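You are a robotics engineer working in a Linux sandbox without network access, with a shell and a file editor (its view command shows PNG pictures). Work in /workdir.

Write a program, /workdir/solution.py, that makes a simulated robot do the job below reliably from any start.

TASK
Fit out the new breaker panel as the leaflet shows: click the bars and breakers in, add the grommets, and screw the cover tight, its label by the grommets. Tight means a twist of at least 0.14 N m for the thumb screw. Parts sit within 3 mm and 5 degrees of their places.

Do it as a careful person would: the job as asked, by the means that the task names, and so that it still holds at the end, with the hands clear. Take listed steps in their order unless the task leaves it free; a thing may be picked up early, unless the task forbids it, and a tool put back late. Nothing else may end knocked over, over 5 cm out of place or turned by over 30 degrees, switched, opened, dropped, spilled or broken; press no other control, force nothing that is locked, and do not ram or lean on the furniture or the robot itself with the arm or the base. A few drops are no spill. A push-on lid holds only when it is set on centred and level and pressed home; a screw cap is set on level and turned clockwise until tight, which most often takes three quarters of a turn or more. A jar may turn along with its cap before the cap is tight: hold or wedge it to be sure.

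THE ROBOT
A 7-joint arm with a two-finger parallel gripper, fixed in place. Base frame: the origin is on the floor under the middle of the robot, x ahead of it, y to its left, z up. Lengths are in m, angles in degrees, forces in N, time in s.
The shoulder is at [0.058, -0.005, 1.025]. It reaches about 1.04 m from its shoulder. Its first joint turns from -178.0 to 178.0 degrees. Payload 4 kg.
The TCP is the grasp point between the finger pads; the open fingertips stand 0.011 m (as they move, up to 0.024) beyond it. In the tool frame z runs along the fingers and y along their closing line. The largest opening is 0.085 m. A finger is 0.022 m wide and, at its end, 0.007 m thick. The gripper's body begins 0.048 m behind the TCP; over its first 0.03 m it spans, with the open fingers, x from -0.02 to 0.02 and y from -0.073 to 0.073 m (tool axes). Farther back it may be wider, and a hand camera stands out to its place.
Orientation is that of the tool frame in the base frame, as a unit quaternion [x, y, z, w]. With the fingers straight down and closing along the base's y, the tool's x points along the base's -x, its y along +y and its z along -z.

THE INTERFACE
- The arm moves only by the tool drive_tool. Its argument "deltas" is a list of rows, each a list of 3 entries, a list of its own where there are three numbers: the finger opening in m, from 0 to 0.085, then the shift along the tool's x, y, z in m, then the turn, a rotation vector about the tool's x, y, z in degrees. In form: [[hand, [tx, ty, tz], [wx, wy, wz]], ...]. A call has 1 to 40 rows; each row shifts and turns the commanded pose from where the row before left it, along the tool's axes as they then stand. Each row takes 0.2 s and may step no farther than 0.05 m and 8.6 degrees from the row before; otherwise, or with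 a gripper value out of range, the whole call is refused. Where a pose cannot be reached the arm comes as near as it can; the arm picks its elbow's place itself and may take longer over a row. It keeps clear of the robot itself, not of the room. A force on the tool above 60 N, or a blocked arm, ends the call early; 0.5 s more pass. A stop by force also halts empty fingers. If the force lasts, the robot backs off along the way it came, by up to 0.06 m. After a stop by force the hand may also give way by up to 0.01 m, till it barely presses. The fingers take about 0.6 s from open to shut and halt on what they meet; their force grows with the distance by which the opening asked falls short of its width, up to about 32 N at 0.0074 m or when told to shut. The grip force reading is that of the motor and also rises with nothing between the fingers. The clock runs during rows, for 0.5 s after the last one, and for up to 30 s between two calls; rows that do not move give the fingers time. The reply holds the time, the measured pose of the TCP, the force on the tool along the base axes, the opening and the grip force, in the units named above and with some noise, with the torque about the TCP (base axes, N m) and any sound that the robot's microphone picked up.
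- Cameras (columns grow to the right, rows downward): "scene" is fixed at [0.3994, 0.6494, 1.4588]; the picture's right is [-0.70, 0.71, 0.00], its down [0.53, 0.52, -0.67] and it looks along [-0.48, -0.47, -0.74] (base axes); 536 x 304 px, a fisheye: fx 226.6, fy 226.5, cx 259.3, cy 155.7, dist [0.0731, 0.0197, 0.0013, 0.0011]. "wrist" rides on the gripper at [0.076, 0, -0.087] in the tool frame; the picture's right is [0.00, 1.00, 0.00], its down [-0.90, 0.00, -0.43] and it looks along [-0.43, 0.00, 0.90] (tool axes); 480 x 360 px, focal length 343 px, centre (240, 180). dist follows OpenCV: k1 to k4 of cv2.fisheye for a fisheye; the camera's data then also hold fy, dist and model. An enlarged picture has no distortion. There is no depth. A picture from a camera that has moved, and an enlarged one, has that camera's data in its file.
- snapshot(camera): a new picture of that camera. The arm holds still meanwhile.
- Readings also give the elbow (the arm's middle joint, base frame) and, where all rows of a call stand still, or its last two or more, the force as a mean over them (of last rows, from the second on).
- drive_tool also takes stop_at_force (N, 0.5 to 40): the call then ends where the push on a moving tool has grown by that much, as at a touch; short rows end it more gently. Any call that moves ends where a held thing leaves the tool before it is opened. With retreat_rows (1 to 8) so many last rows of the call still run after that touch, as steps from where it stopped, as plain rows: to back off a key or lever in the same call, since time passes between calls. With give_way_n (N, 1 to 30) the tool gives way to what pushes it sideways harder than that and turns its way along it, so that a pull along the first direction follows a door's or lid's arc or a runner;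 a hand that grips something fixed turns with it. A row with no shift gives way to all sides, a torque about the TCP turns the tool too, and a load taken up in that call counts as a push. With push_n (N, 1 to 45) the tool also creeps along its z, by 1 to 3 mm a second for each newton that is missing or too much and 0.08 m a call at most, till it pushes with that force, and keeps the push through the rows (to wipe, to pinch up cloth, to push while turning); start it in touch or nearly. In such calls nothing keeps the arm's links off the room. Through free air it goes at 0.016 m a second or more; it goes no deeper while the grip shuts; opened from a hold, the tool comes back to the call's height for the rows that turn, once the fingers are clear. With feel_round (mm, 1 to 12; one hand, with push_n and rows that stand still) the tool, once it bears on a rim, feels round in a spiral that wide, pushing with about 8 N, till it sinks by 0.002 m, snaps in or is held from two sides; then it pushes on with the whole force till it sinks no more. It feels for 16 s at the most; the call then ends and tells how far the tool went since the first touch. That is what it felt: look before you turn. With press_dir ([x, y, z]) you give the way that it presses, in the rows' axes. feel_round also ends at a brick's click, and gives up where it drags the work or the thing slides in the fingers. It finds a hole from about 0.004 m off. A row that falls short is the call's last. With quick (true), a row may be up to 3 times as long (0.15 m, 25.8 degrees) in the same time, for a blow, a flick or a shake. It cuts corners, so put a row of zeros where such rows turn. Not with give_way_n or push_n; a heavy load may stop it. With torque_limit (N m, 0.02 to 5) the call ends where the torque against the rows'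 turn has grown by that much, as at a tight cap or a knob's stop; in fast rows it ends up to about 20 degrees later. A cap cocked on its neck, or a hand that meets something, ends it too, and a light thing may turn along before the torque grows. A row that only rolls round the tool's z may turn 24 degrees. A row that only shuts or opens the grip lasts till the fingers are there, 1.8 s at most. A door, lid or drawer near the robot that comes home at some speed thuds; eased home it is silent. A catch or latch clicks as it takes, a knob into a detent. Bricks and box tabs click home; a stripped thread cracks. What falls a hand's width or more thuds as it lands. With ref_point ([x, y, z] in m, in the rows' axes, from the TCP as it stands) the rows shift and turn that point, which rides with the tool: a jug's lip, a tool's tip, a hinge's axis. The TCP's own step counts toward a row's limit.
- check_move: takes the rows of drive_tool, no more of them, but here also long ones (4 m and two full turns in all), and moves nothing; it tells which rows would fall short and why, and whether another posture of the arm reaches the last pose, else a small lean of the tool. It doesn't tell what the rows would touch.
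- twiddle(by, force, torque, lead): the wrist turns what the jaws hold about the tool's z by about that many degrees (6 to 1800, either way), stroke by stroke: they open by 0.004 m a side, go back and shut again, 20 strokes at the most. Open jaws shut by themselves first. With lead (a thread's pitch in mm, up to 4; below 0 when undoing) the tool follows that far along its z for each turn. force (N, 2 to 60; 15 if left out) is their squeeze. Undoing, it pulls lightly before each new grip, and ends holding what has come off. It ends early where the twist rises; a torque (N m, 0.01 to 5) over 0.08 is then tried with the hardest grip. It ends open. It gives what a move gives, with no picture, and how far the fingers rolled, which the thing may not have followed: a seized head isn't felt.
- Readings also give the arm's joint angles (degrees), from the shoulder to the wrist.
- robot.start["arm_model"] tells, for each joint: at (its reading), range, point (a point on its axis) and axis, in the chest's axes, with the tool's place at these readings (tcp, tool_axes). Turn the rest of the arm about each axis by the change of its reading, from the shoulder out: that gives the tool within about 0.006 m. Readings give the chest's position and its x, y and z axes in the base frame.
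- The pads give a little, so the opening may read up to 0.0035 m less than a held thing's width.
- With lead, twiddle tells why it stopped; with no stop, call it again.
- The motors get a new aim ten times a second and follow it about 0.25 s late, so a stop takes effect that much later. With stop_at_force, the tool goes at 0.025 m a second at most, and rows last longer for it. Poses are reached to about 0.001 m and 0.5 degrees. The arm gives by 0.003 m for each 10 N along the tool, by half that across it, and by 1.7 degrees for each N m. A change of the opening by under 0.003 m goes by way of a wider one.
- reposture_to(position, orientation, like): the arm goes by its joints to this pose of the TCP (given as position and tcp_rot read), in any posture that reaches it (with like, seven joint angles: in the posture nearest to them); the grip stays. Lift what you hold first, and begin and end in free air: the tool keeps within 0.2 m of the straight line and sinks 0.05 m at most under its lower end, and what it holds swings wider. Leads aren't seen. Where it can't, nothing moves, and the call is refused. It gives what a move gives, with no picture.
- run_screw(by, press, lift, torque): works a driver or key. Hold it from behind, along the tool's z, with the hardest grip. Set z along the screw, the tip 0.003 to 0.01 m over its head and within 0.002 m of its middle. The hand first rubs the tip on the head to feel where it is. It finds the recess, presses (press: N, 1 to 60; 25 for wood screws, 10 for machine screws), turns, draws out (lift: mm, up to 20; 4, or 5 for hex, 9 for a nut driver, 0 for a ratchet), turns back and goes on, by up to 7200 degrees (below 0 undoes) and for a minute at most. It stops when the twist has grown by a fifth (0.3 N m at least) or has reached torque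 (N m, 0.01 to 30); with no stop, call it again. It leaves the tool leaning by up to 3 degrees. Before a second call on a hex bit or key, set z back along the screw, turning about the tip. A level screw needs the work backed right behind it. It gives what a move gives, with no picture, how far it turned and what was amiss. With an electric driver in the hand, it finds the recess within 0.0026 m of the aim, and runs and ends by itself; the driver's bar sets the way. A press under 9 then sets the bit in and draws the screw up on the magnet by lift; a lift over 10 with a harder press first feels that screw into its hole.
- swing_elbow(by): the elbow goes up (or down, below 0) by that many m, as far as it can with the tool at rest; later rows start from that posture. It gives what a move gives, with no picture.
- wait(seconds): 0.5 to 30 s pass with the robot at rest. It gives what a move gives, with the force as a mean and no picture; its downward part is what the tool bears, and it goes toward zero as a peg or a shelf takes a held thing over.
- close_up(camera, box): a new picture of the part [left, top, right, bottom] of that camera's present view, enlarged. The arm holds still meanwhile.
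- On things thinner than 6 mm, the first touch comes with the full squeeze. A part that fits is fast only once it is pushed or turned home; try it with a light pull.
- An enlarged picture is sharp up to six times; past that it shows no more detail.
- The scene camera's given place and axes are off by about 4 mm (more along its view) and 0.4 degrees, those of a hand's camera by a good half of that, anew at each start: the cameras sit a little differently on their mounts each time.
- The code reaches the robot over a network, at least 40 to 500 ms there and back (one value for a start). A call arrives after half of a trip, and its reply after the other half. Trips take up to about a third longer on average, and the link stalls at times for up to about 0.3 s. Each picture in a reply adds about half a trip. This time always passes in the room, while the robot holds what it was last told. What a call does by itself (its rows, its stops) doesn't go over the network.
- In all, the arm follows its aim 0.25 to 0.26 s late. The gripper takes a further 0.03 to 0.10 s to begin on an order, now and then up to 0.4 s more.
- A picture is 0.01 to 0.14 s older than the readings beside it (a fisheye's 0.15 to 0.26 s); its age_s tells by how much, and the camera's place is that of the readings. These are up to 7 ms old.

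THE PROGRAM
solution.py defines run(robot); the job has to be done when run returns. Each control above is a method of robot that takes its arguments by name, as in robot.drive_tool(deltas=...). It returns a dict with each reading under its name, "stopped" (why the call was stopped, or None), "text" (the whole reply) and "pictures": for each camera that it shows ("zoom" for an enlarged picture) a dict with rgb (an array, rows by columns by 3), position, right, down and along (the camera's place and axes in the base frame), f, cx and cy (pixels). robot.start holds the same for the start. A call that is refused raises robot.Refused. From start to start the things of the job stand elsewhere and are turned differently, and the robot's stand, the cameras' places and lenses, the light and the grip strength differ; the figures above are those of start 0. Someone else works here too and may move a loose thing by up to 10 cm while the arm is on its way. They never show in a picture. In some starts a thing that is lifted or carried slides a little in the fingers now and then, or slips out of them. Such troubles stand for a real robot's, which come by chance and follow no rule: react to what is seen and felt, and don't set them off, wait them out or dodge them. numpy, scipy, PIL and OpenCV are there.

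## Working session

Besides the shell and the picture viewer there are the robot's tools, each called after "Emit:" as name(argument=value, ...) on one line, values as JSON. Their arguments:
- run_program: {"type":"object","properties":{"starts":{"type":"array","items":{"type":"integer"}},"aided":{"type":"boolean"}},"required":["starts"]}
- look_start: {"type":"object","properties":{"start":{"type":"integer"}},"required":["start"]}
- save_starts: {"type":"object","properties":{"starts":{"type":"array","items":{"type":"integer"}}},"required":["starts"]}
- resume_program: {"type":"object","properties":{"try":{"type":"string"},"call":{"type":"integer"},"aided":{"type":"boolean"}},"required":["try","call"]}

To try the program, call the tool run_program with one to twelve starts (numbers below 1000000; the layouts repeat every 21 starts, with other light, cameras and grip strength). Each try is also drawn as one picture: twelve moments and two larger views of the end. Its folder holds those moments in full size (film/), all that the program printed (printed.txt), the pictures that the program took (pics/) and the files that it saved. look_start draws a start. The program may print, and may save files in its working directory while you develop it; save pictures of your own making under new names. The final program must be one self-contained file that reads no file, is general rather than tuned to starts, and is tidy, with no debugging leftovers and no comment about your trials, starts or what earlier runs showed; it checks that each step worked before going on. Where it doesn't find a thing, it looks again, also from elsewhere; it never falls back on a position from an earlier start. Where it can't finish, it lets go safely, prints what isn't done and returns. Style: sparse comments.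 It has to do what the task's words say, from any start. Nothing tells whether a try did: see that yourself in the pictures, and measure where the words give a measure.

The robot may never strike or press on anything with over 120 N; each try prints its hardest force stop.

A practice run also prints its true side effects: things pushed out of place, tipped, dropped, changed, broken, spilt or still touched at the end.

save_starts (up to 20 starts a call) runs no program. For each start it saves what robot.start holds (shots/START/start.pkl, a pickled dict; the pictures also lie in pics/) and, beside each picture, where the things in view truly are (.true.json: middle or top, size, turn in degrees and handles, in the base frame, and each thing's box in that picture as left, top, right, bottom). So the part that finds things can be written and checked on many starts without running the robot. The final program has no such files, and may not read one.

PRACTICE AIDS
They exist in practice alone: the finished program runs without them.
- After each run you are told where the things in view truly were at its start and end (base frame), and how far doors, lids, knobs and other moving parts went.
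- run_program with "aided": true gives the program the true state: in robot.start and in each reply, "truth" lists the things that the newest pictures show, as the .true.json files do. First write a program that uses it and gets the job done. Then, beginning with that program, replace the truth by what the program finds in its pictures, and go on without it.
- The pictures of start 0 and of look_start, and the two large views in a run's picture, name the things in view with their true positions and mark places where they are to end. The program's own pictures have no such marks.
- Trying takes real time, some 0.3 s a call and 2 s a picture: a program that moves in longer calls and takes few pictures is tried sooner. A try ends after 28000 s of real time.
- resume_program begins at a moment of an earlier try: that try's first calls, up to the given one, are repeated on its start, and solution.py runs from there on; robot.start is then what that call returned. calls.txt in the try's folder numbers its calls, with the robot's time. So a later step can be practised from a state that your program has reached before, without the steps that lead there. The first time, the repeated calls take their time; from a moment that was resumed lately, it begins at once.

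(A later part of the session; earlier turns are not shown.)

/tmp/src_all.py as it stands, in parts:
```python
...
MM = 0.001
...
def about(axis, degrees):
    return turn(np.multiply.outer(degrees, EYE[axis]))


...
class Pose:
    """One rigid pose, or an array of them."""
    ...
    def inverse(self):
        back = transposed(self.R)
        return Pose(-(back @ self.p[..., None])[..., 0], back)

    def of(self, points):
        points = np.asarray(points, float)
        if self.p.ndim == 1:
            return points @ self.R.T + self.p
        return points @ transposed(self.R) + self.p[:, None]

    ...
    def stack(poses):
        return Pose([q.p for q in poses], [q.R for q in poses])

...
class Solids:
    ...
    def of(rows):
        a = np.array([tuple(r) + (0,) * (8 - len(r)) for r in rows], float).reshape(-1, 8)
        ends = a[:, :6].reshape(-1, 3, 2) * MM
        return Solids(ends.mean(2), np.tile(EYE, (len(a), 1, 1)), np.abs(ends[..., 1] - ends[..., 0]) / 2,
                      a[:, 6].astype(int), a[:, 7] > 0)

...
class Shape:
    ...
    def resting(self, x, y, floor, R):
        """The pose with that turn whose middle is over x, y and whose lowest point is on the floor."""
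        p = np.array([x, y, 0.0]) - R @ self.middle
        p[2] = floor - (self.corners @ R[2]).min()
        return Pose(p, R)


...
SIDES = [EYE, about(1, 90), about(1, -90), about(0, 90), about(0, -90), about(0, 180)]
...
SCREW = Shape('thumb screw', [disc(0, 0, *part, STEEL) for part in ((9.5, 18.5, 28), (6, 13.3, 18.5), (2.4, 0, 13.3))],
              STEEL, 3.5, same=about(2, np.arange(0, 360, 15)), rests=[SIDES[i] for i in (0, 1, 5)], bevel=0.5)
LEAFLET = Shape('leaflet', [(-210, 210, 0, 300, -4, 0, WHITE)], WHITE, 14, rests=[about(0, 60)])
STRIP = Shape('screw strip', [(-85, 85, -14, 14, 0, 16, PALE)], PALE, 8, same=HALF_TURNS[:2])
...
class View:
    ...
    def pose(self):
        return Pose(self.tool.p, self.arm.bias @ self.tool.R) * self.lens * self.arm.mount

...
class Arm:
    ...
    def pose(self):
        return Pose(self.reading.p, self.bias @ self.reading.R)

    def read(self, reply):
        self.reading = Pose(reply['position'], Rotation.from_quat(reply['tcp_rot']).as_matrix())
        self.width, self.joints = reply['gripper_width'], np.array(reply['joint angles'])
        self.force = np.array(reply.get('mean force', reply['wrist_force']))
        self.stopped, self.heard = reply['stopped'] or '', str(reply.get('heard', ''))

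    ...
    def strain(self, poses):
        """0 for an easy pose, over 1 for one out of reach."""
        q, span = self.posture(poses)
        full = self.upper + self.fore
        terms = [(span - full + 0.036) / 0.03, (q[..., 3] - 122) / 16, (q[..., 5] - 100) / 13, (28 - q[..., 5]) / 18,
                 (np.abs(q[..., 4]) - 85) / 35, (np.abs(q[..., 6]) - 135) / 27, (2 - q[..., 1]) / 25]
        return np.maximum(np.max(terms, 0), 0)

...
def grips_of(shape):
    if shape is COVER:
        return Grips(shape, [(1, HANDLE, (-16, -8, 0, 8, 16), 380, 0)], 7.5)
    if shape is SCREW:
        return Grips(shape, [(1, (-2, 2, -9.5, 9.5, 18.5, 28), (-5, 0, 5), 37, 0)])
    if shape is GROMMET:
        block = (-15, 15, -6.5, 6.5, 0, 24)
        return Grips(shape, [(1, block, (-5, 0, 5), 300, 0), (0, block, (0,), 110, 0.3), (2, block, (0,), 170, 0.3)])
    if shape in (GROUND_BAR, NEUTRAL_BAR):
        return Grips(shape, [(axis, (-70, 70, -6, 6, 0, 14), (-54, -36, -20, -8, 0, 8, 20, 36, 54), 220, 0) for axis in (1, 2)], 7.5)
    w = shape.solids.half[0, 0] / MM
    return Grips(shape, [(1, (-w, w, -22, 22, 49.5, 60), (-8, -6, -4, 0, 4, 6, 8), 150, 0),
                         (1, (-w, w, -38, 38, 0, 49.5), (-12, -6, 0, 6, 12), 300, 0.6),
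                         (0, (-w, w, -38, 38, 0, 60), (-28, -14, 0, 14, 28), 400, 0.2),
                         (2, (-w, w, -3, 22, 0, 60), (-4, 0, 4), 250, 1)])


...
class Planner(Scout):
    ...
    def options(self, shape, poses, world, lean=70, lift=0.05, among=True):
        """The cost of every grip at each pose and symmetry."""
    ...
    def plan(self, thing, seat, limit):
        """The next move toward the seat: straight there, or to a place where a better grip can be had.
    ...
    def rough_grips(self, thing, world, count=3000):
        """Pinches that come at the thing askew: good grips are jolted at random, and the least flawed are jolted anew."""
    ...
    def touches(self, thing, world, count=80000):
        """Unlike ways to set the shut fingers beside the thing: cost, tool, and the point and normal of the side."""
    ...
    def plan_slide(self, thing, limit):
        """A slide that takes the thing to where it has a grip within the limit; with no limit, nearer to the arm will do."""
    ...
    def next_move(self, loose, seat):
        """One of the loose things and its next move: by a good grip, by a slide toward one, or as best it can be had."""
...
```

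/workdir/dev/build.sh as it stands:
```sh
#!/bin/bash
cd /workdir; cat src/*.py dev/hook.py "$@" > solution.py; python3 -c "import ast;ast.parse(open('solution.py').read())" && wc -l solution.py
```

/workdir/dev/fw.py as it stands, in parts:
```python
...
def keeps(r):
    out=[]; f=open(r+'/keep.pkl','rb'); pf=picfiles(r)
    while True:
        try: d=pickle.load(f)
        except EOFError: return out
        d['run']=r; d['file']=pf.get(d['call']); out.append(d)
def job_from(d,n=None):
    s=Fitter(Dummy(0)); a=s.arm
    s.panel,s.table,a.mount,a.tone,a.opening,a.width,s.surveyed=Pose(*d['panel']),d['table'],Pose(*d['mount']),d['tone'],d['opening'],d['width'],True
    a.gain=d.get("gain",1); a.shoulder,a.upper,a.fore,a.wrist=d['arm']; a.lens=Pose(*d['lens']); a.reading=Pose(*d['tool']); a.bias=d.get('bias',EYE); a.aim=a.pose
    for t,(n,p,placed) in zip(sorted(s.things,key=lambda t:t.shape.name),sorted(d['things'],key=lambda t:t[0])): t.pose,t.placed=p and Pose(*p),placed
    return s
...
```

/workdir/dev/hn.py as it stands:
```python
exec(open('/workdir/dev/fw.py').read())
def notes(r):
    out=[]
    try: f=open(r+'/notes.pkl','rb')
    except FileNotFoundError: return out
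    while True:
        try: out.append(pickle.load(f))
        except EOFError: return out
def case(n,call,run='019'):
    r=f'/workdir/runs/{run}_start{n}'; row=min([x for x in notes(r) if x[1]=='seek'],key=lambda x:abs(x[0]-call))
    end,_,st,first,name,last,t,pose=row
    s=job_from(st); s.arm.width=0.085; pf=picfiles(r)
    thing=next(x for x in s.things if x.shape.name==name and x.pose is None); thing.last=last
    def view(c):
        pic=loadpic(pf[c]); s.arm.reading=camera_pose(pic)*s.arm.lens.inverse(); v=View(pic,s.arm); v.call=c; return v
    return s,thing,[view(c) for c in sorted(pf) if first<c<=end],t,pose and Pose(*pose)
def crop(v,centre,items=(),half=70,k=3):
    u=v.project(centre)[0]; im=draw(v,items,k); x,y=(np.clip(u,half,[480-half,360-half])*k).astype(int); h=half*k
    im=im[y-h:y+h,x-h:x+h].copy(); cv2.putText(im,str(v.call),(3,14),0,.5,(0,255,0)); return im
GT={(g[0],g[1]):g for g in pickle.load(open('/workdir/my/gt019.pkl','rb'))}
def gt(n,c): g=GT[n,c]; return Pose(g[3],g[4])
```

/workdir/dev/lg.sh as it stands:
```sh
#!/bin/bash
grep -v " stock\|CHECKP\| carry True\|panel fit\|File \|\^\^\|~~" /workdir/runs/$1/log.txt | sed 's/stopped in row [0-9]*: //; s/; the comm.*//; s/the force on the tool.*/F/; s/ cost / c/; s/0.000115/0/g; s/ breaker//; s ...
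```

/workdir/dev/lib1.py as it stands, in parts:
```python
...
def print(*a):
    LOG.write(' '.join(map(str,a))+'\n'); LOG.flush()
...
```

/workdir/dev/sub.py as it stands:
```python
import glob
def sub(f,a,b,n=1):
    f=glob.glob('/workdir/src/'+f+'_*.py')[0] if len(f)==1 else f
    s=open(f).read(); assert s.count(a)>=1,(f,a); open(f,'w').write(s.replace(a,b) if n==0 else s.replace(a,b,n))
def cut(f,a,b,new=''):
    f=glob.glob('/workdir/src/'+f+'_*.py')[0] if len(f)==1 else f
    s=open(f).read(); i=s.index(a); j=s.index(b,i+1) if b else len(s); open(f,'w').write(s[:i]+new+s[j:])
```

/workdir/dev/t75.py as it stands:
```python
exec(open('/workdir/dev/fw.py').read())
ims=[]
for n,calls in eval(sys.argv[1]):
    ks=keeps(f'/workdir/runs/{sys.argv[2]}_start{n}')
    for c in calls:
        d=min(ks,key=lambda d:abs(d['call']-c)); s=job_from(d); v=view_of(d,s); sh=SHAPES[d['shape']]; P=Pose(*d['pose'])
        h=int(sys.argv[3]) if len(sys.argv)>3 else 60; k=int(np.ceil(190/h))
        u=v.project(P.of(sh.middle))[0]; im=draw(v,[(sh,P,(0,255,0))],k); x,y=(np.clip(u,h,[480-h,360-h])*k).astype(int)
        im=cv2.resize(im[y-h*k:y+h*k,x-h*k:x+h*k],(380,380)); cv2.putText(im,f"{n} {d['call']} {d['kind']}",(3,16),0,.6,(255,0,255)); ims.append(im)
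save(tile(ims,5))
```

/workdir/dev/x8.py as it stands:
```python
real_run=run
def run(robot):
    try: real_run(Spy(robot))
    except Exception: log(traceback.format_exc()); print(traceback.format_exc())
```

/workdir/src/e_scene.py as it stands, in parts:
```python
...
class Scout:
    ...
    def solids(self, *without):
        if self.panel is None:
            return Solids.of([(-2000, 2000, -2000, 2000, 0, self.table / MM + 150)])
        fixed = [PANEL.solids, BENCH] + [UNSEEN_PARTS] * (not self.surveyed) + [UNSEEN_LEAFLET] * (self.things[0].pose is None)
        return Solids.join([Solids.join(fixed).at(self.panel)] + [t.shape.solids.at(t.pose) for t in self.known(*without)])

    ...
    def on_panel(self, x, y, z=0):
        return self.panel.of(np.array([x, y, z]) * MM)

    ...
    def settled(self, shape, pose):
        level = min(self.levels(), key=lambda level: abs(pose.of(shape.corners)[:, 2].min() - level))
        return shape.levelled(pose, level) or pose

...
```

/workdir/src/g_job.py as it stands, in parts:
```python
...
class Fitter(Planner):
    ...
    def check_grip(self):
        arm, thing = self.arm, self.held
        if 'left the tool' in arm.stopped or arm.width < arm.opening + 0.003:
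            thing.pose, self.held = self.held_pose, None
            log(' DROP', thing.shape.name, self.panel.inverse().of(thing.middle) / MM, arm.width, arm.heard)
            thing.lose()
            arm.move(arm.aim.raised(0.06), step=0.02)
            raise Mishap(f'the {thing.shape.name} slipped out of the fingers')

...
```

```bash
cd /workdir/dev; cat > t80.py <<'E'
exec(open('/workdir/dev/fw.py').read())
d=keeps('/workdir/runs/025_start210')[-1]; s=job_from(d)
print([(t.shape.name,(s.panel.inverse().of(t.middle)/MM).round()) for t in s.things if t.pose is not None and not t.placed])
t=[t for t in s.things if t.shape is SCREW and t.pose.R[2,2]<0][0]
print(s.panel.p,s.panel.yaw,np.linalg.norm((t.middle-s.arm.shoulder)[:2]), s.panel.inverse().of(s.arm.shoulder)/MM)
w=s.solids(t)
print(s.options(SCREW,Pose.stack([t.pose]),w).min())
print([(g[0],g[2],g[3]) for g in s.rough_grips(t,w)])
ts=list(s.touches(t,w)); print(len(ts))
for c,tool,p,n in ts: print(c,s.panel.inverse().of(p)/MM,n@s.panel.R,(s.panel.inverse()*tool).R[:,2],s.arm.strain(tool))
print(s.plan_slide(t,np.inf))
E
OMP_NUM_THREADS=1 python3 t80.py; OMP_NUM_THREADS=1 python3 t75.py "[(206,[562,579,581,598,616,696]),(211,[637,660,690,720])]" 025 50;  ./lg.sh 025_start211 | grep -v "review\|fixture\|twins" | sed -n '/^637 /,/FILLED 19/p' | awk '!/^    hunt/ || !(p~/^    hunt/) {print} {p=$0}' | cut -c1-150 | head -40
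```

```text
[('leaflet', array([-33., 253., 135.])), ('screw strip', array([  95., -205.,    8.])), ('thumb screw', array([174.,  91.,  14.])), ('thumb screw', array([147., -82.,  74.])), ('cover rest', array([ 316., -188.,    9.]))]
[0.77 0.06 0.74] -45.044441199816944 0.8979257755264011 [-456.81 -547.42  283.93]
inf
[]
0
None
637 1244/302  carry False [0.0 1.6 0.4] [0.0977 0.132 0.149 0.149 0.149 0.132 0.124] the held thing left the tool
637 1244/302  DROP thumb screw [102.8 -131.3 104.2] 0.0065 
638 1246/302 MISHAP the thumb screw slipped out of the fingers
643 1252/314 
    hunt thumb screw [143.1 -179.4 13.6] [0 0 -1.0] [87.6 81.5 61.6 49.9 66.1] -0.397 
647 1268/321 
    hunt thumb screw [143.0 -179.6 13.6] [0 0 -1.0] [83.5 55.7 51.6 41.6 64.1] 0.988 
647 1268/327 move thumb screw final c1.54 w 0.019 hold [5.9 3.4 45.1] [-0.433 -0.250 -0.866] lean 30 30
649 1282/327  inspect thumb screw 0.866 0.82 0.392 [0.9 1.0 -0.0] -0.855
655 1290/327  grip 18.8 [0.924 -0.443 -0.471] [-0.310 0.210 -0.390]
658 1296/328  in hand thumb screw 0.946 0.967 [-0.3 -1.1 -2.9] [0 0.213 0]
665 1305/328  lower [0.1 0.1 -1.2] [0.1 1.6 0.7]  F
669 1310/328  verify 0.766 -0.00661 0.37 [0.0 0.0 -1.6] [-0.084 0.020 0]
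669 1310/328 FILLED 17
669 1310/333 move thumb screw final c0.556 w 0.019 hold [-0.0 -0.3 43.7] [0 0.259 -0.966] lean 15 15
671 1318/333  inspect thumb screw 0.848 0.893 0.485 [1.0 0.8 -0.0] 0.488
676 1325/333  grip 19 [0.043 0.175 -0.092] [-0.040 -0.1 0.110]
679 1329/334  in hand thumb screw 0.779 0.782 [-0.279 0.001 0.072] [0 0.072 0]
686 1338/334  lower [-0.378 0.557 -0.484] [1.1 -0.9 0.3]  F
690 1342/334  verify 0.747 -0.169 0.413 [-0.022 0.315 -0.708] [-0.461 -0.106 0.006]
690 1342/334 FILLED 18
690 1342/361 slide thumb screw 85 0.019 0.004 [1.5 1.5 1.5 1.5 1.6] 0.779 from [142.1 -165.9 8.5] [21.2 21.2 0.0] [-0.029 0.231 -0.972] to [164.2 -158
692 1373/361  inspect thumb screw 0.799 -0.163 0.452 [0.428 0.109 0] 0.00104
696 1380/362  slid 12.2 [22.4 16.3 -0.7] [0.7 0.6 -0.2] 
704 1391/367 
    hunt thumb screw [150.7 -181.5 13.6] [0 0 -1.0] [84.0 72.0 52.9 44.3 63.3] 3.97 
708 1402/375 
    hunt thumb screw [150.6 -181.7 13.6] [0 0 -1.0] [86.3 63.9 52.6 42.4 59.7] 1.16 
708 1402/400 slide thumb screw 99 0.019 0.004 [1.7 1.7 1.7 1.7 1.7] 0.779 from [151.5 -166.6 6.7] [-21.2 21.2 0.0] [0.011 0.081 -0.997] to [129.4 -160
710 1434/400  inspect thumb screw 0.856 0.454 0.499 [0.061 -0.188 0] -0.266
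715 1442/401  slid 12.2 [-5.8 1.4 -0.6] [0.3 0.9 -0.5] the held thing left th
723 1452/409 
    hunt thumb screw [143.2 -181.7 13.6] [0 0 -1.0] [83.1 79.8 52.2 44.4 62.9] 2.63 
727 1465/415 
    hunt thumb screw [143.3 -181.6 13.6] [0 0 -1.0] [83.8 50.4 41.7 37.5 59.7] 3.65 
727 1465/434 slide thumb screw 89 0.019 0.004 [2.7 2.7 2.7 2.7 2.7] 0.779 from [147.4 -166.1 9.9] [-0.0 30.0 0.0] [0.117 0.466 -0.877] to [143.3 -151.
729 1492/434  inspect thumb screw 0.96 0.922 0.745 [0.079 0.219 0] 0319
734 1500/435  slid 11.7 [0.4 27.6 -2.6] [0.8 -0.1 0.4] 
742 1510/443 
    hunt thumb screw [143.7 -181.5 13.6] [0 0 -1.0] [77.6 81.4 52.0 42.0 62.9] 4.01 
```

View /workdir/my/m.png

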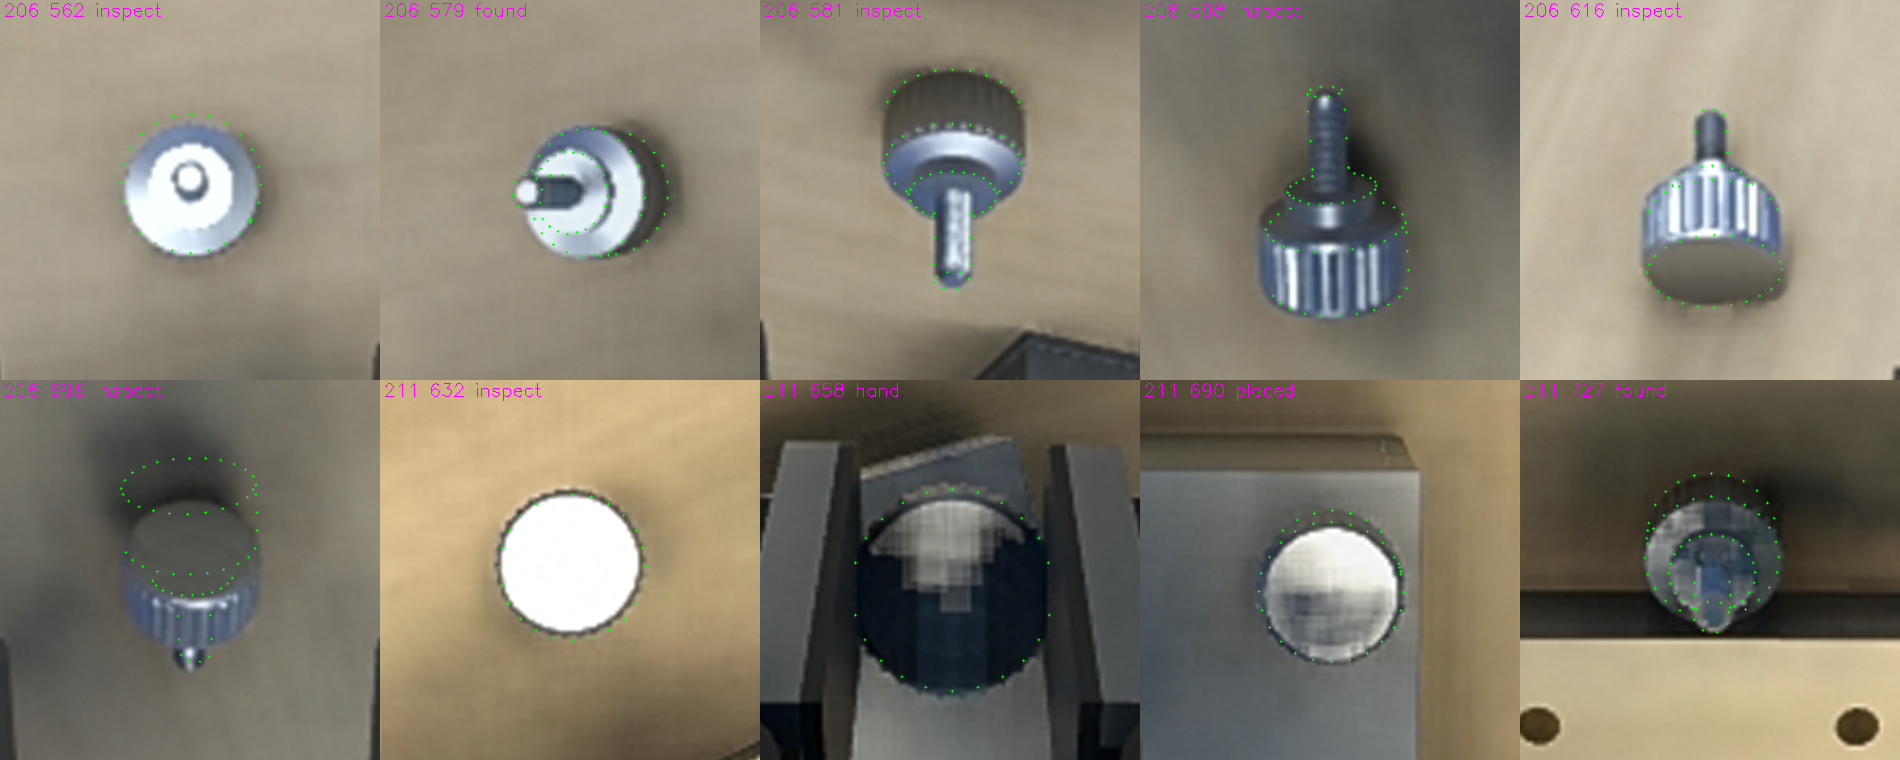

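```bash
cd /workdir/dev; ./lg.sh 025_start211 | grep -v "review\|fixture\|twins" | sed -n '/^742 /,/FILLED 19/p' | awk '!/^    hunt/ || !(p~/^    hunt/) {print} {p=$0}' | grep -v "/[0-9]* $" | cut -c1-170 | head -40; grep "stock thumb" ../runs/025_start206/log.txt | head -6
```

```text
    hunt thumb screw [143.7 -181.5 13.6] [0 0 -1.0] [77.6 81.4 52.0 42.0 62.9] 4.01 
    hunt thumb screw [143.6 -181.6 13.6] [0 0 -1.0] [81.5 44.6 46.5 35.9 60.5] 4.07 
746 1522/468 slide thumb screw 87 0.019 0.004 [3.1 3.1 3.1 3.2 3.2] 0.779 from [143.0 -175.1 11.7] [-21.2 21.2 0.0] [0.074 -0.147 -0.986] to [122.4 -160.4 13.6] 1.03e-14
748 1550/469  inspect thumb screw 0.902 0.473 0.603 [-0.566 -0.257 0] -0.0685
752 1558/469  slid 12 [-21.3 21.6 0.9] [-0.7 -0.6 0.3] 
    hunt thumb screw [138.6 -180.0 13.6] [0 0 -1.0] [83.9 82.4 56.9 46.0 63.3] 2.53 
    hunt thumb screw [138.3 -180.1 13.6] [0 0 -1.0] [85.0 60.3 46.6 41.6 60.9] 0.994 
764 1580/506 slide thumb screw 95 0.019 0.004 [1.9 1.9 1.9 1.9 1.9] 0.779 from [137.9 -165.7 11.2] [-21.2 21.2 0.0] [-0.125 0.598 -0.791] to [117.1 -158.9 13.6] -6.95e-15
766 1614/506  inspect thumb screw 0.775 0.122 0.233 [-0.502 -0.462 0] 0.127
766 1614/506 MISHAP the thumb screw is not where it was
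    hunt thumb screw [138.6 -180.0 13.6] [0 0 -1.0] [87.2 77.1 48.5 45.9 60.1] 1.05 
    hunt thumb screw [138.4 -180.1 13.8] [0.129 -0.182 -0.975] [83.6 72.9 52.7 43.7 63.7] 0.579 
775 1634/543 slide thumb screw 81 0.019 0.004 [1.6 1.6 1.6 1.6 1.6] 0.658 from [139.8 -165.5 13.9] [21.2 21.2 0.0] [-0.096 0.715 -0.692] to [159.6 -158.9 13.8] 7.34e-15
777 1666/543  inspect thumb screw 0.942 0.92 0.614 [-0.267 -0.068 0] -2.04
781 1673/543  slid 18 [21.3 21.6 0.0] [0.5 0.7 -0.3] 
    hunt thumb screw [160.4 -158.1 13.6] [0 0 -1.0] [85.0 82.0 54.5 49.9 68.5] -19.6 
    hunt thumb screw [159.6 -158.2 13.6] [0 0 -1.0] [82.0 51.7 47.4 39.7 64.1] -22.3 
793 1697/564 move thumb screw [-75.0 -189.0 16.1] c13.1 w 0.019 hold [4.0 7.0 -0.7] [-0.250 -0.433 0.866] lean 30 60
795 1711/564  inspect thumb screw 0.927 0.963 0.679 [-0.410 -0.382 0] 0.0209
799 1717/565  grip 18.7 [-0.399 0.287 0.136] [-0.210 0.130 0.170]
802 1724/565  in hand thumb screw 0.83 0.818 [-0.004 -0.016 0.106] [0 0.060 0]
804 1727/565  lower [0.2 -0.1 -3.8] [-0.4 0.1 0.6]  F
807 1731/571 move thumb screw [-262.9 -32.0 16.1] c5.89 w 0.019 hold [10.4 18.0 28.3] [-0.5 -0.866 0] lean 0 0
809 1740/571  inspect thumb screw 0.644 0.165 0.153 [-3.3 1.0 -0.0] -1.19
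809 1740/571 MISHAP the thumb screw is not where it was
    hunt thumb screw [-75.5 -179.5 8.1] [-0.874 -0.160 0.458] [78.8 56.6 35.6 36.2 59.3] -30 
    hunt thumb screw [-75.6 -179.9 7.6] [0.840 -0.352 0.414] [71.7 30.7 25.3 23.5 53.2] -30 
    hunt thumb screw [-75.5 -180.0 7.1] [0.101 -0.921 0.377] [71.6 34.0 28.4 50.7 111.3] -30 
    hunt thumb screw [-75.5 -179.7 7.5] [0.854 -0.266 0.448] [75.7 32.2 29.9 81.8 167.3] -30 
826 1795/618 move thumb screw final c1.82 w 0.019 hold [14.0 -3.8 37.8] [-0.683 0.183 -0.707] lean 18.5 45
828 1815/618  inspect thumb screw 0.839 0.431 0.35 [0.140 0.605 0] -1.07
833 1823/619  grip 19.1 [-0.009 0.424 0.228] [-0.120 -0.110 -0.120]
836 1828/619  in hand thumb screw 0.674 0.673 [-0.045 0.078 0.137] [0 -0.011 0]
843 1837/619  lower [0.290 -0.240 0.064] [-0.8 -0.1 0.3]  F
847 1841/620  verify 0.742 -0.217 0.249 [-0.191 -0.117 0.594] [0.270 -0.058 0.001]
847 1841/620 FILLED 19
28 55/50  stock thumb screw [84.2 -160.3 -0.2] 0.759 0.445 0.358 0.808 1.29 -15.8 True
28 55/50  stock thumb screw [16.1 -180.4 -0.5] 0.768 0.434 0.408 0.785 1.21 -2.44 True
28 55/50  stock thumb screw [117.8 -204.6 2.8] 0.822 0.118 0.451 0.4 0.778 -5.74 True
28 55/50  stock thumb screw [192.4 -153.9 -1.1] 0.622 0.217 0.221 0.228 0.637 -15.6 False
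28 55/50  stock thumb screw [-189.8 306.1 -0.4] 0.347 0.906 0.176 0.112 0.25 -30 False
28 55/50  stock thumb screw [-188.8 276.2 -0.5] 0.304 0.866 0.115 0.0961 0.242 -30 False
```

```bash
cd /workdir/dev; python3 - <<'E'
from sub import *
sub('b',"rests=[SIDES[i] for i in (0, 1, 5)], bevel=0.5)\nLEAFLET","rests=about(1, [0, 67, 90, 180]), bevel=0.5)\nLEAFLET")
sub('f',"[(1, (-2, 2, -9.5, 9.5, 18.5, 28), (-5, 0, 5), 37, 0)]","[(1, (-2, 2, -9.5, 9.5, 18.5, 28), (-5, 0, 5), 37, 0), (1, (-1, 1, -2.4, 2.4, 0, 13), (-5, 0, 5), 18, 1)]")
sub('g',"arm.width < arm.opening + 0.003:","arm.width < arm.opening + min(0.003, 0.4 * self.width):")
E
cat > t81.py <<'E'
exec(open('/workdir/dev/fw.py').read())
g=grips_of(SCREW); print(len(g.width),[(w,(g.width==w).sum(),g.cost[g.width==w].min()) for w in np.unique(g.width)])
for n,c in ((211,708),(211,826),(206,519),(206,579),(200,582)):
    d=min([d for d in keeps(f'/workdir/runs/025_start{n}') if d['shape']=='thumb screw'],key=lambda d:abs(d['call']-c)); s=job_from(d)
    ts=[t for t in s.things if t.shape is SCREW and not t.placed and t.pose is not None]; t=min(ts,key=lambda t:t.pose.R[2,2])
    if d['kind']=='found': t=min(ts,key=lambda t:np.linalg.norm(t.pose.p-d['pose'][0])); t.pose=s.settled(SCREW,Pose(*d['pose']))
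    print(n,c,s.panel.inverse().of(t.middle)/MM,t.pose.R[2])
    for seat in s.seats[-4:][:2]:
      P=t.pose
      for _ in range(5):
        t0=time.time(); _,m=s.next_move([t],seat); t.pose=m.target; print('     ->',m.target.R[2],round(time.time()-t0,1))
        if m.final: break
      t.pose=P
E
OMP_NUM_THREADS=1 python3 t81.py | cut -c1-170
```

```text
Still running in the background as job /tmp/bash_jobs.1000/dbbf7acefc19 (pid 12107).
```

```bash
sleep 5; cat /tmp/bash_jobs.1000/dbbf7acefc19/stdout; cat /tmp/bash_jobs.1000/dbbf7acefc19/stderr; top -b -n1 | head -12
```

```text
top - 06:16:51 up 12:07,  0 users,  load average: 1.05, 1.00, 0.85
Tasks: 76 total, 2 running, 74 sleep, 0 d-sleep, 0 stopped, 0 zombie
%Cpu(s): 52.5 us,  2.5 sy,  0.0 ni, 45.0 id,  0.0 wa,  0.0 hi,  0.0 si,  0.0 st 
MiB Mem :   3987.3 total,   3463.3 free,    501.4 used,    259.7 buff/cache     
MiB Swap:      0.0 total,      0.0 free,      0.0 used.   3485.9 avail Mem 

  PID USER      PR  NI    VIRT    RES    SHR S  %CPU  %MEM     TIME+ COMMAND
12111 agent     20   0  491556 180916  47292 R  98.3   4.4   9:49.44 python3.13
    1 root      10 -10   70760  14748   9704 S   0.0   0.4   3:45.02 process_a+
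    2 root      20   0       0      0      0 S   0.0   0.0   0:00.01 kthreadd
    3 root      20   0       0      0      0 S   0.0   0.0   0:00.00 pool_work+
    4 root       0 -20       0      0      0 I   0.0   0.0   0:00.00 kworker/R+
```

```bash
kill -- -$(cat /tmp/bash_jobs.1000/dbbf7acefc19/pid); cd /workdir/dev; OMP_NUM_THREADS=1 timeout 150 python3 -u t81.py > /tmp/o.txt 2>&1; cut -c1-170 /tmp/o.txt
```

```text
978 [(np.float64(0.0048), np.int64(186), np.float64(1.0)), (np.float64(0.019), np.int64(792), np.float64(0.0018261504747991162))]
211 708 [ 150.58 -181.66   13.6 ] [-0. -0. -1.]
slide thumb screw 119 0.019 0.004 [1.6 1.6 1.6 1.6 1.8] 0.779 from [148.2 -166.4 8.4] [-21.2 21.2 0.0] [-0.025 0.280 -0.960] to [129.4 -160.4 13.6] 6.75e-16
     -> [-0. -0. -1.] 47.7
slide thumb screw 156 0.019 0.004 [1.1 1.1 1.1 1.1 1.1] 0.779 from [128.7 -153.6 6.0] [-30.0 -0.0 0.0] [-0.000 0.002 -1.000] to [99.4 -160.4 13.6] 6.75e-16
     -> [-0. -0. -1.] 59.3
```

```bash
cd /workdir/dev; cat > t82.py <<'E'
exec(open('/workdir/dev/fw.py').read())
import cProfile,pstats
d=min([d for d in keeps(f'/workdir/runs/025_start211') if d['shape']=='thumb screw'],key=lambda d:abs(d['call']-708)); s=job_from(d)
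t=[t for t in s.things if t.shape is SCREW and not t.placed][0]; g=grips_of(SCREW)
for xy in ((150.6,-181.7),(129,-160)):
    t.pose=SCREW.resting(*s.on_panel(*xy)[:2],s.table,about(0,180)); w=s.solids(t)
    here=s.options(SCREW,Pose.stack([t.pose]),w)[0]; print([here[:,g.width==x].min() for x in np.unique(g.width)])
pr=cProfile.Profile(); pr.enable(); m=s.plan(t,s.seats[-1],4); pr.disable(); print(m)
pstats.Stats(pr).sort_stats('cumtime').print_stats(12)
print([(x.shape.name,x.pose is not None) for x in s.things if x.pose is None])
E
OMP_NUM_THREADS=1 timeout 250 python3 -u t82.py 2>&1 | cut -c1-170
```

```text
[np.float64(1.1127006021653294), np.float64(0.7788235118736703)]
[np.float64(0.9999999999999996), np.float64(0.7788235118736695)]
move thumb screw [-75.0 -189.0 16.1] cost 11.2 w 0.0048 hold [-10.7 -2.9 -12.8] [0.483 0.129 0.866] lean 30 60
<__main__.Move object at 0x7f249a44aba0>
         96824 function calls (96704 primitive calls) in 9.022 seconds

   Ordered by: cumulative time
   List reduced from 212 to 12 due to restriction <12>

   ncalls  tottime  percall  cumtime  percall filename:lineno(function)
        1    0.014    0.014    9.022    9.022 /tmp/src_all.py:1567(plan)
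        4    0.114    0.028    8.810    2.202 /tmp/src_all.py:1507(options)
        4    0.012    0.003    8.392    2.098 /tmp/src_all.py:1494(awkwardness)
        7    0.013    0.002    7.569    1.081 /tmp/src_all.py:1484(room)
       35    5.060    0.145    7.481    0.214 /tmp/src_all.py:182(gaps)
     8294    1.621    0.000    1.621    0.000 {method 'reduce' of 'numpy.ufunc' objects}
     1656    0.008    0.000    0.926    0.001 {method 'all' of 'numpy.ndarray' objects}
       51    0.245    0.005    0.788    0.015 /tmp/src_all.py:816(posture)
       10    0.022    0.002    0.776    0.078 /tmp/src_all.py:831(strain)
     5024    0.011    0.000    0.547    0.000 {method 'max' of 'numpy.ndarray' objects}


[]
```

```bash
cd /workdir/dev; sed -i 's/for seat in s.seats\[-4:\]\[:2\]:/for seat in s.seats[-1:]:/' t81.py; OMP_NUM_THREADS=1 timeout 400 python3 -u t81.py > /tmp/o.txt 2>&1; cut -c1-170 /tmp/o.txt
```

```text
978 [(np.float64(0.0048), np.int64(186), np.float64(1.0)), (np.float64(0.019), np.int64(792), np.float64(0.0018261504747991162))]
211 708 [ 150.58 -181.66   13.6 ] [-0. -0. -1.]
move thumb screw [-75.0 -189.0 16.1] cost 11.5 w 0.0048 hold [5.6 9.6 -12.8] [-0.250 -0.433 0.866] lean 30 60
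     -> [0.5  0.87 0.  ] 10.2
move thumb screw [-275.0 -37.9 8.8] cost 4.45 w 0.019 hold [9.1 15.8 33.3] [-0.483 -0.837 -0.259] lean 15 8
     -> [0.46 0.8  0.39] 8.7
move thumb screw final cost 1.42 w 0.019 hold [5.1 8.8 40.8] [-0.250 -0.433 -0.866] lean 37 30
     -> [ 0. -0.  1.] 0.4
211 826 [ -75.53 -179.75    7.26] [ 0.89 -0.24  0.39]
move thumb screw final cost 2.23 w 0.019 hold [14.0 -3.8 37.8] [-0.683 0.183 -0.707] lean 22 45
     -> [-0. -0.  1.] 0.5
206 519 [ -43.07 -134.99   13.6 ] [ 0.  0. -1.]
move thumb screw [-388.5 -103.6 16.1] cost 9.75 w 0.0048 hold [13.4 -7.7 -10.3] [-0.433 0.250 0.866] lean 30 61.1
     -> [ 0.97 -0.26  0.  ] 14.0
move thumb screw final cost 1.99 w 0.019 hold [14.0 -3.8 37.8] [-0.683 0.183 -0.707] lean 45 45
     -> [-0. -0.  1.] 0.9
206 579 [ 197.   -148.35   13.6 ] [ 0.  0. -1.]
move thumb screw [-263.5 -96.4 16.1] cost 11.6 w 0.0048 hold [10.9 10.9 -10.3] [-0.354 -0.354 0.866] lean 30 61.1
     -> [0.5  0.87 0.  ] 18.0
move thumb screw [-262.4 -96.6 8.8] cost 4.43 w 0.019 hold [10.4 18.0 23.7] [-0.483 -0.837 -0.259] lean 15 8
     -> [0.46 0.8  0.39] 14.5
move thumb screw final cost 1.22 w 0.019 hold [4.8 8.3 39.9] [-0.354 -0.612 -0.707] lean 22 45
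     -> [0. 0. 1.] 1.0
200 582 [ 136.89 -267.76   13.6 ] [ 0.  0. -1.]
move thumb screw [-240.1 -134.9 16.1] cost 10 w 0.0048 hold [-4.0 14.9 -10.3] [0.129 -0.483 0.866] lean 30 61.1
     -> [0. 1. 0.] 13.7
move thumb screw final cost 1.91 w 0.019 hold [0.0 14.5 37.8] [-0.000 -0.707 -0.707] lean 45 45
     -> [0. 0. 1.] 0.7
```

```bash
cd /workdir/dev; python3 - <<'E'
from sub import *
sub('f',"(-5, 0, 5), 18, 1)]","(-5, 0, 5), 18, 1.8)]")
E
export OMP_NUM_THREADS=1; (timeout 570 python3 -u t66.py 0 > /tmp/o0.txt 2>&1 & timeout 570 python3 -u t66.py 1 > /tmp/o1.txt 2>&1; wait); cat /tmp/o0.txt /tmp/o1.txt | cut -c1-220
```

```text
106 53 neutral bar [ 0. 63. 41.] 0 d 7 a 35 [0.73 0.57 0.39 m 0.52] ref [0.65 0.19 0.36 m 0.39 l 0.97] d 5 a 35 [0.72 0.46 0.38 m 1.12] ref [0.69 0.20 0.38 m 0.91 l 0.97] BAD
119 74 neutral bar [-11. -48.  14.] 0 d 145 a 110 [0.64 0.67 0.36 m 0.32] ref [0.73 0.38 0.44 m 0.31 l 1.10] d 0 a 5 [0.75 0.41 0.44 m 0.71] ref [0.79 0.25 0.46 m 0.69 l 0.98] GOOD
first-time ok 38 of 40 time 477.29991388320923
112 102 ground bar [ -80. -200.    6.] 90 d 0 a 180 [0.79 0.92 0.52 m 0.82] ref [0.90 0.95 0.52 m 0.77 l 1.00] d 0 a 0 [0.84 0.97 0.48 m 1.53] ref [0.84 0.97 0.48 m 1.53 l 1.00] GOOD
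119 54 neutral bar [-10. -46.  28.] 21 d 4 a 21 [0.79 0.17 0.48 m 0.53] ref [0.78 0.04 0.49 m 0.53 l 0.88] d 4 a 27 [0.83 0.18 0.53 m 0.94] ref [0.80 0.08 0.50 m 1.13 l 0.82] BAD
124 66 ground bar [-10. -64.  42.] 90 d 1 a 172 [0.78 0.69 0.58 m 0.67] ref [0.75 0.73 0.60 m 0.57 l 1.00] d 1 a 173 [0.76 0.71 0.59 m 1.24] ref [0.74 0.75 0.56 m 1.17 l 1.00] BAD
first-time ok 37 of 40 time 489.71911549568176
```

```bash
cd /workdir; dev/build.sh dev/x8.py; python3 dev/undef.py; rm -rf my/src_026; cp -r src my/src_026
```

```text
2244 solution.py
UNUSED ['checkpoint', 'note', 'os', 'restore']
```

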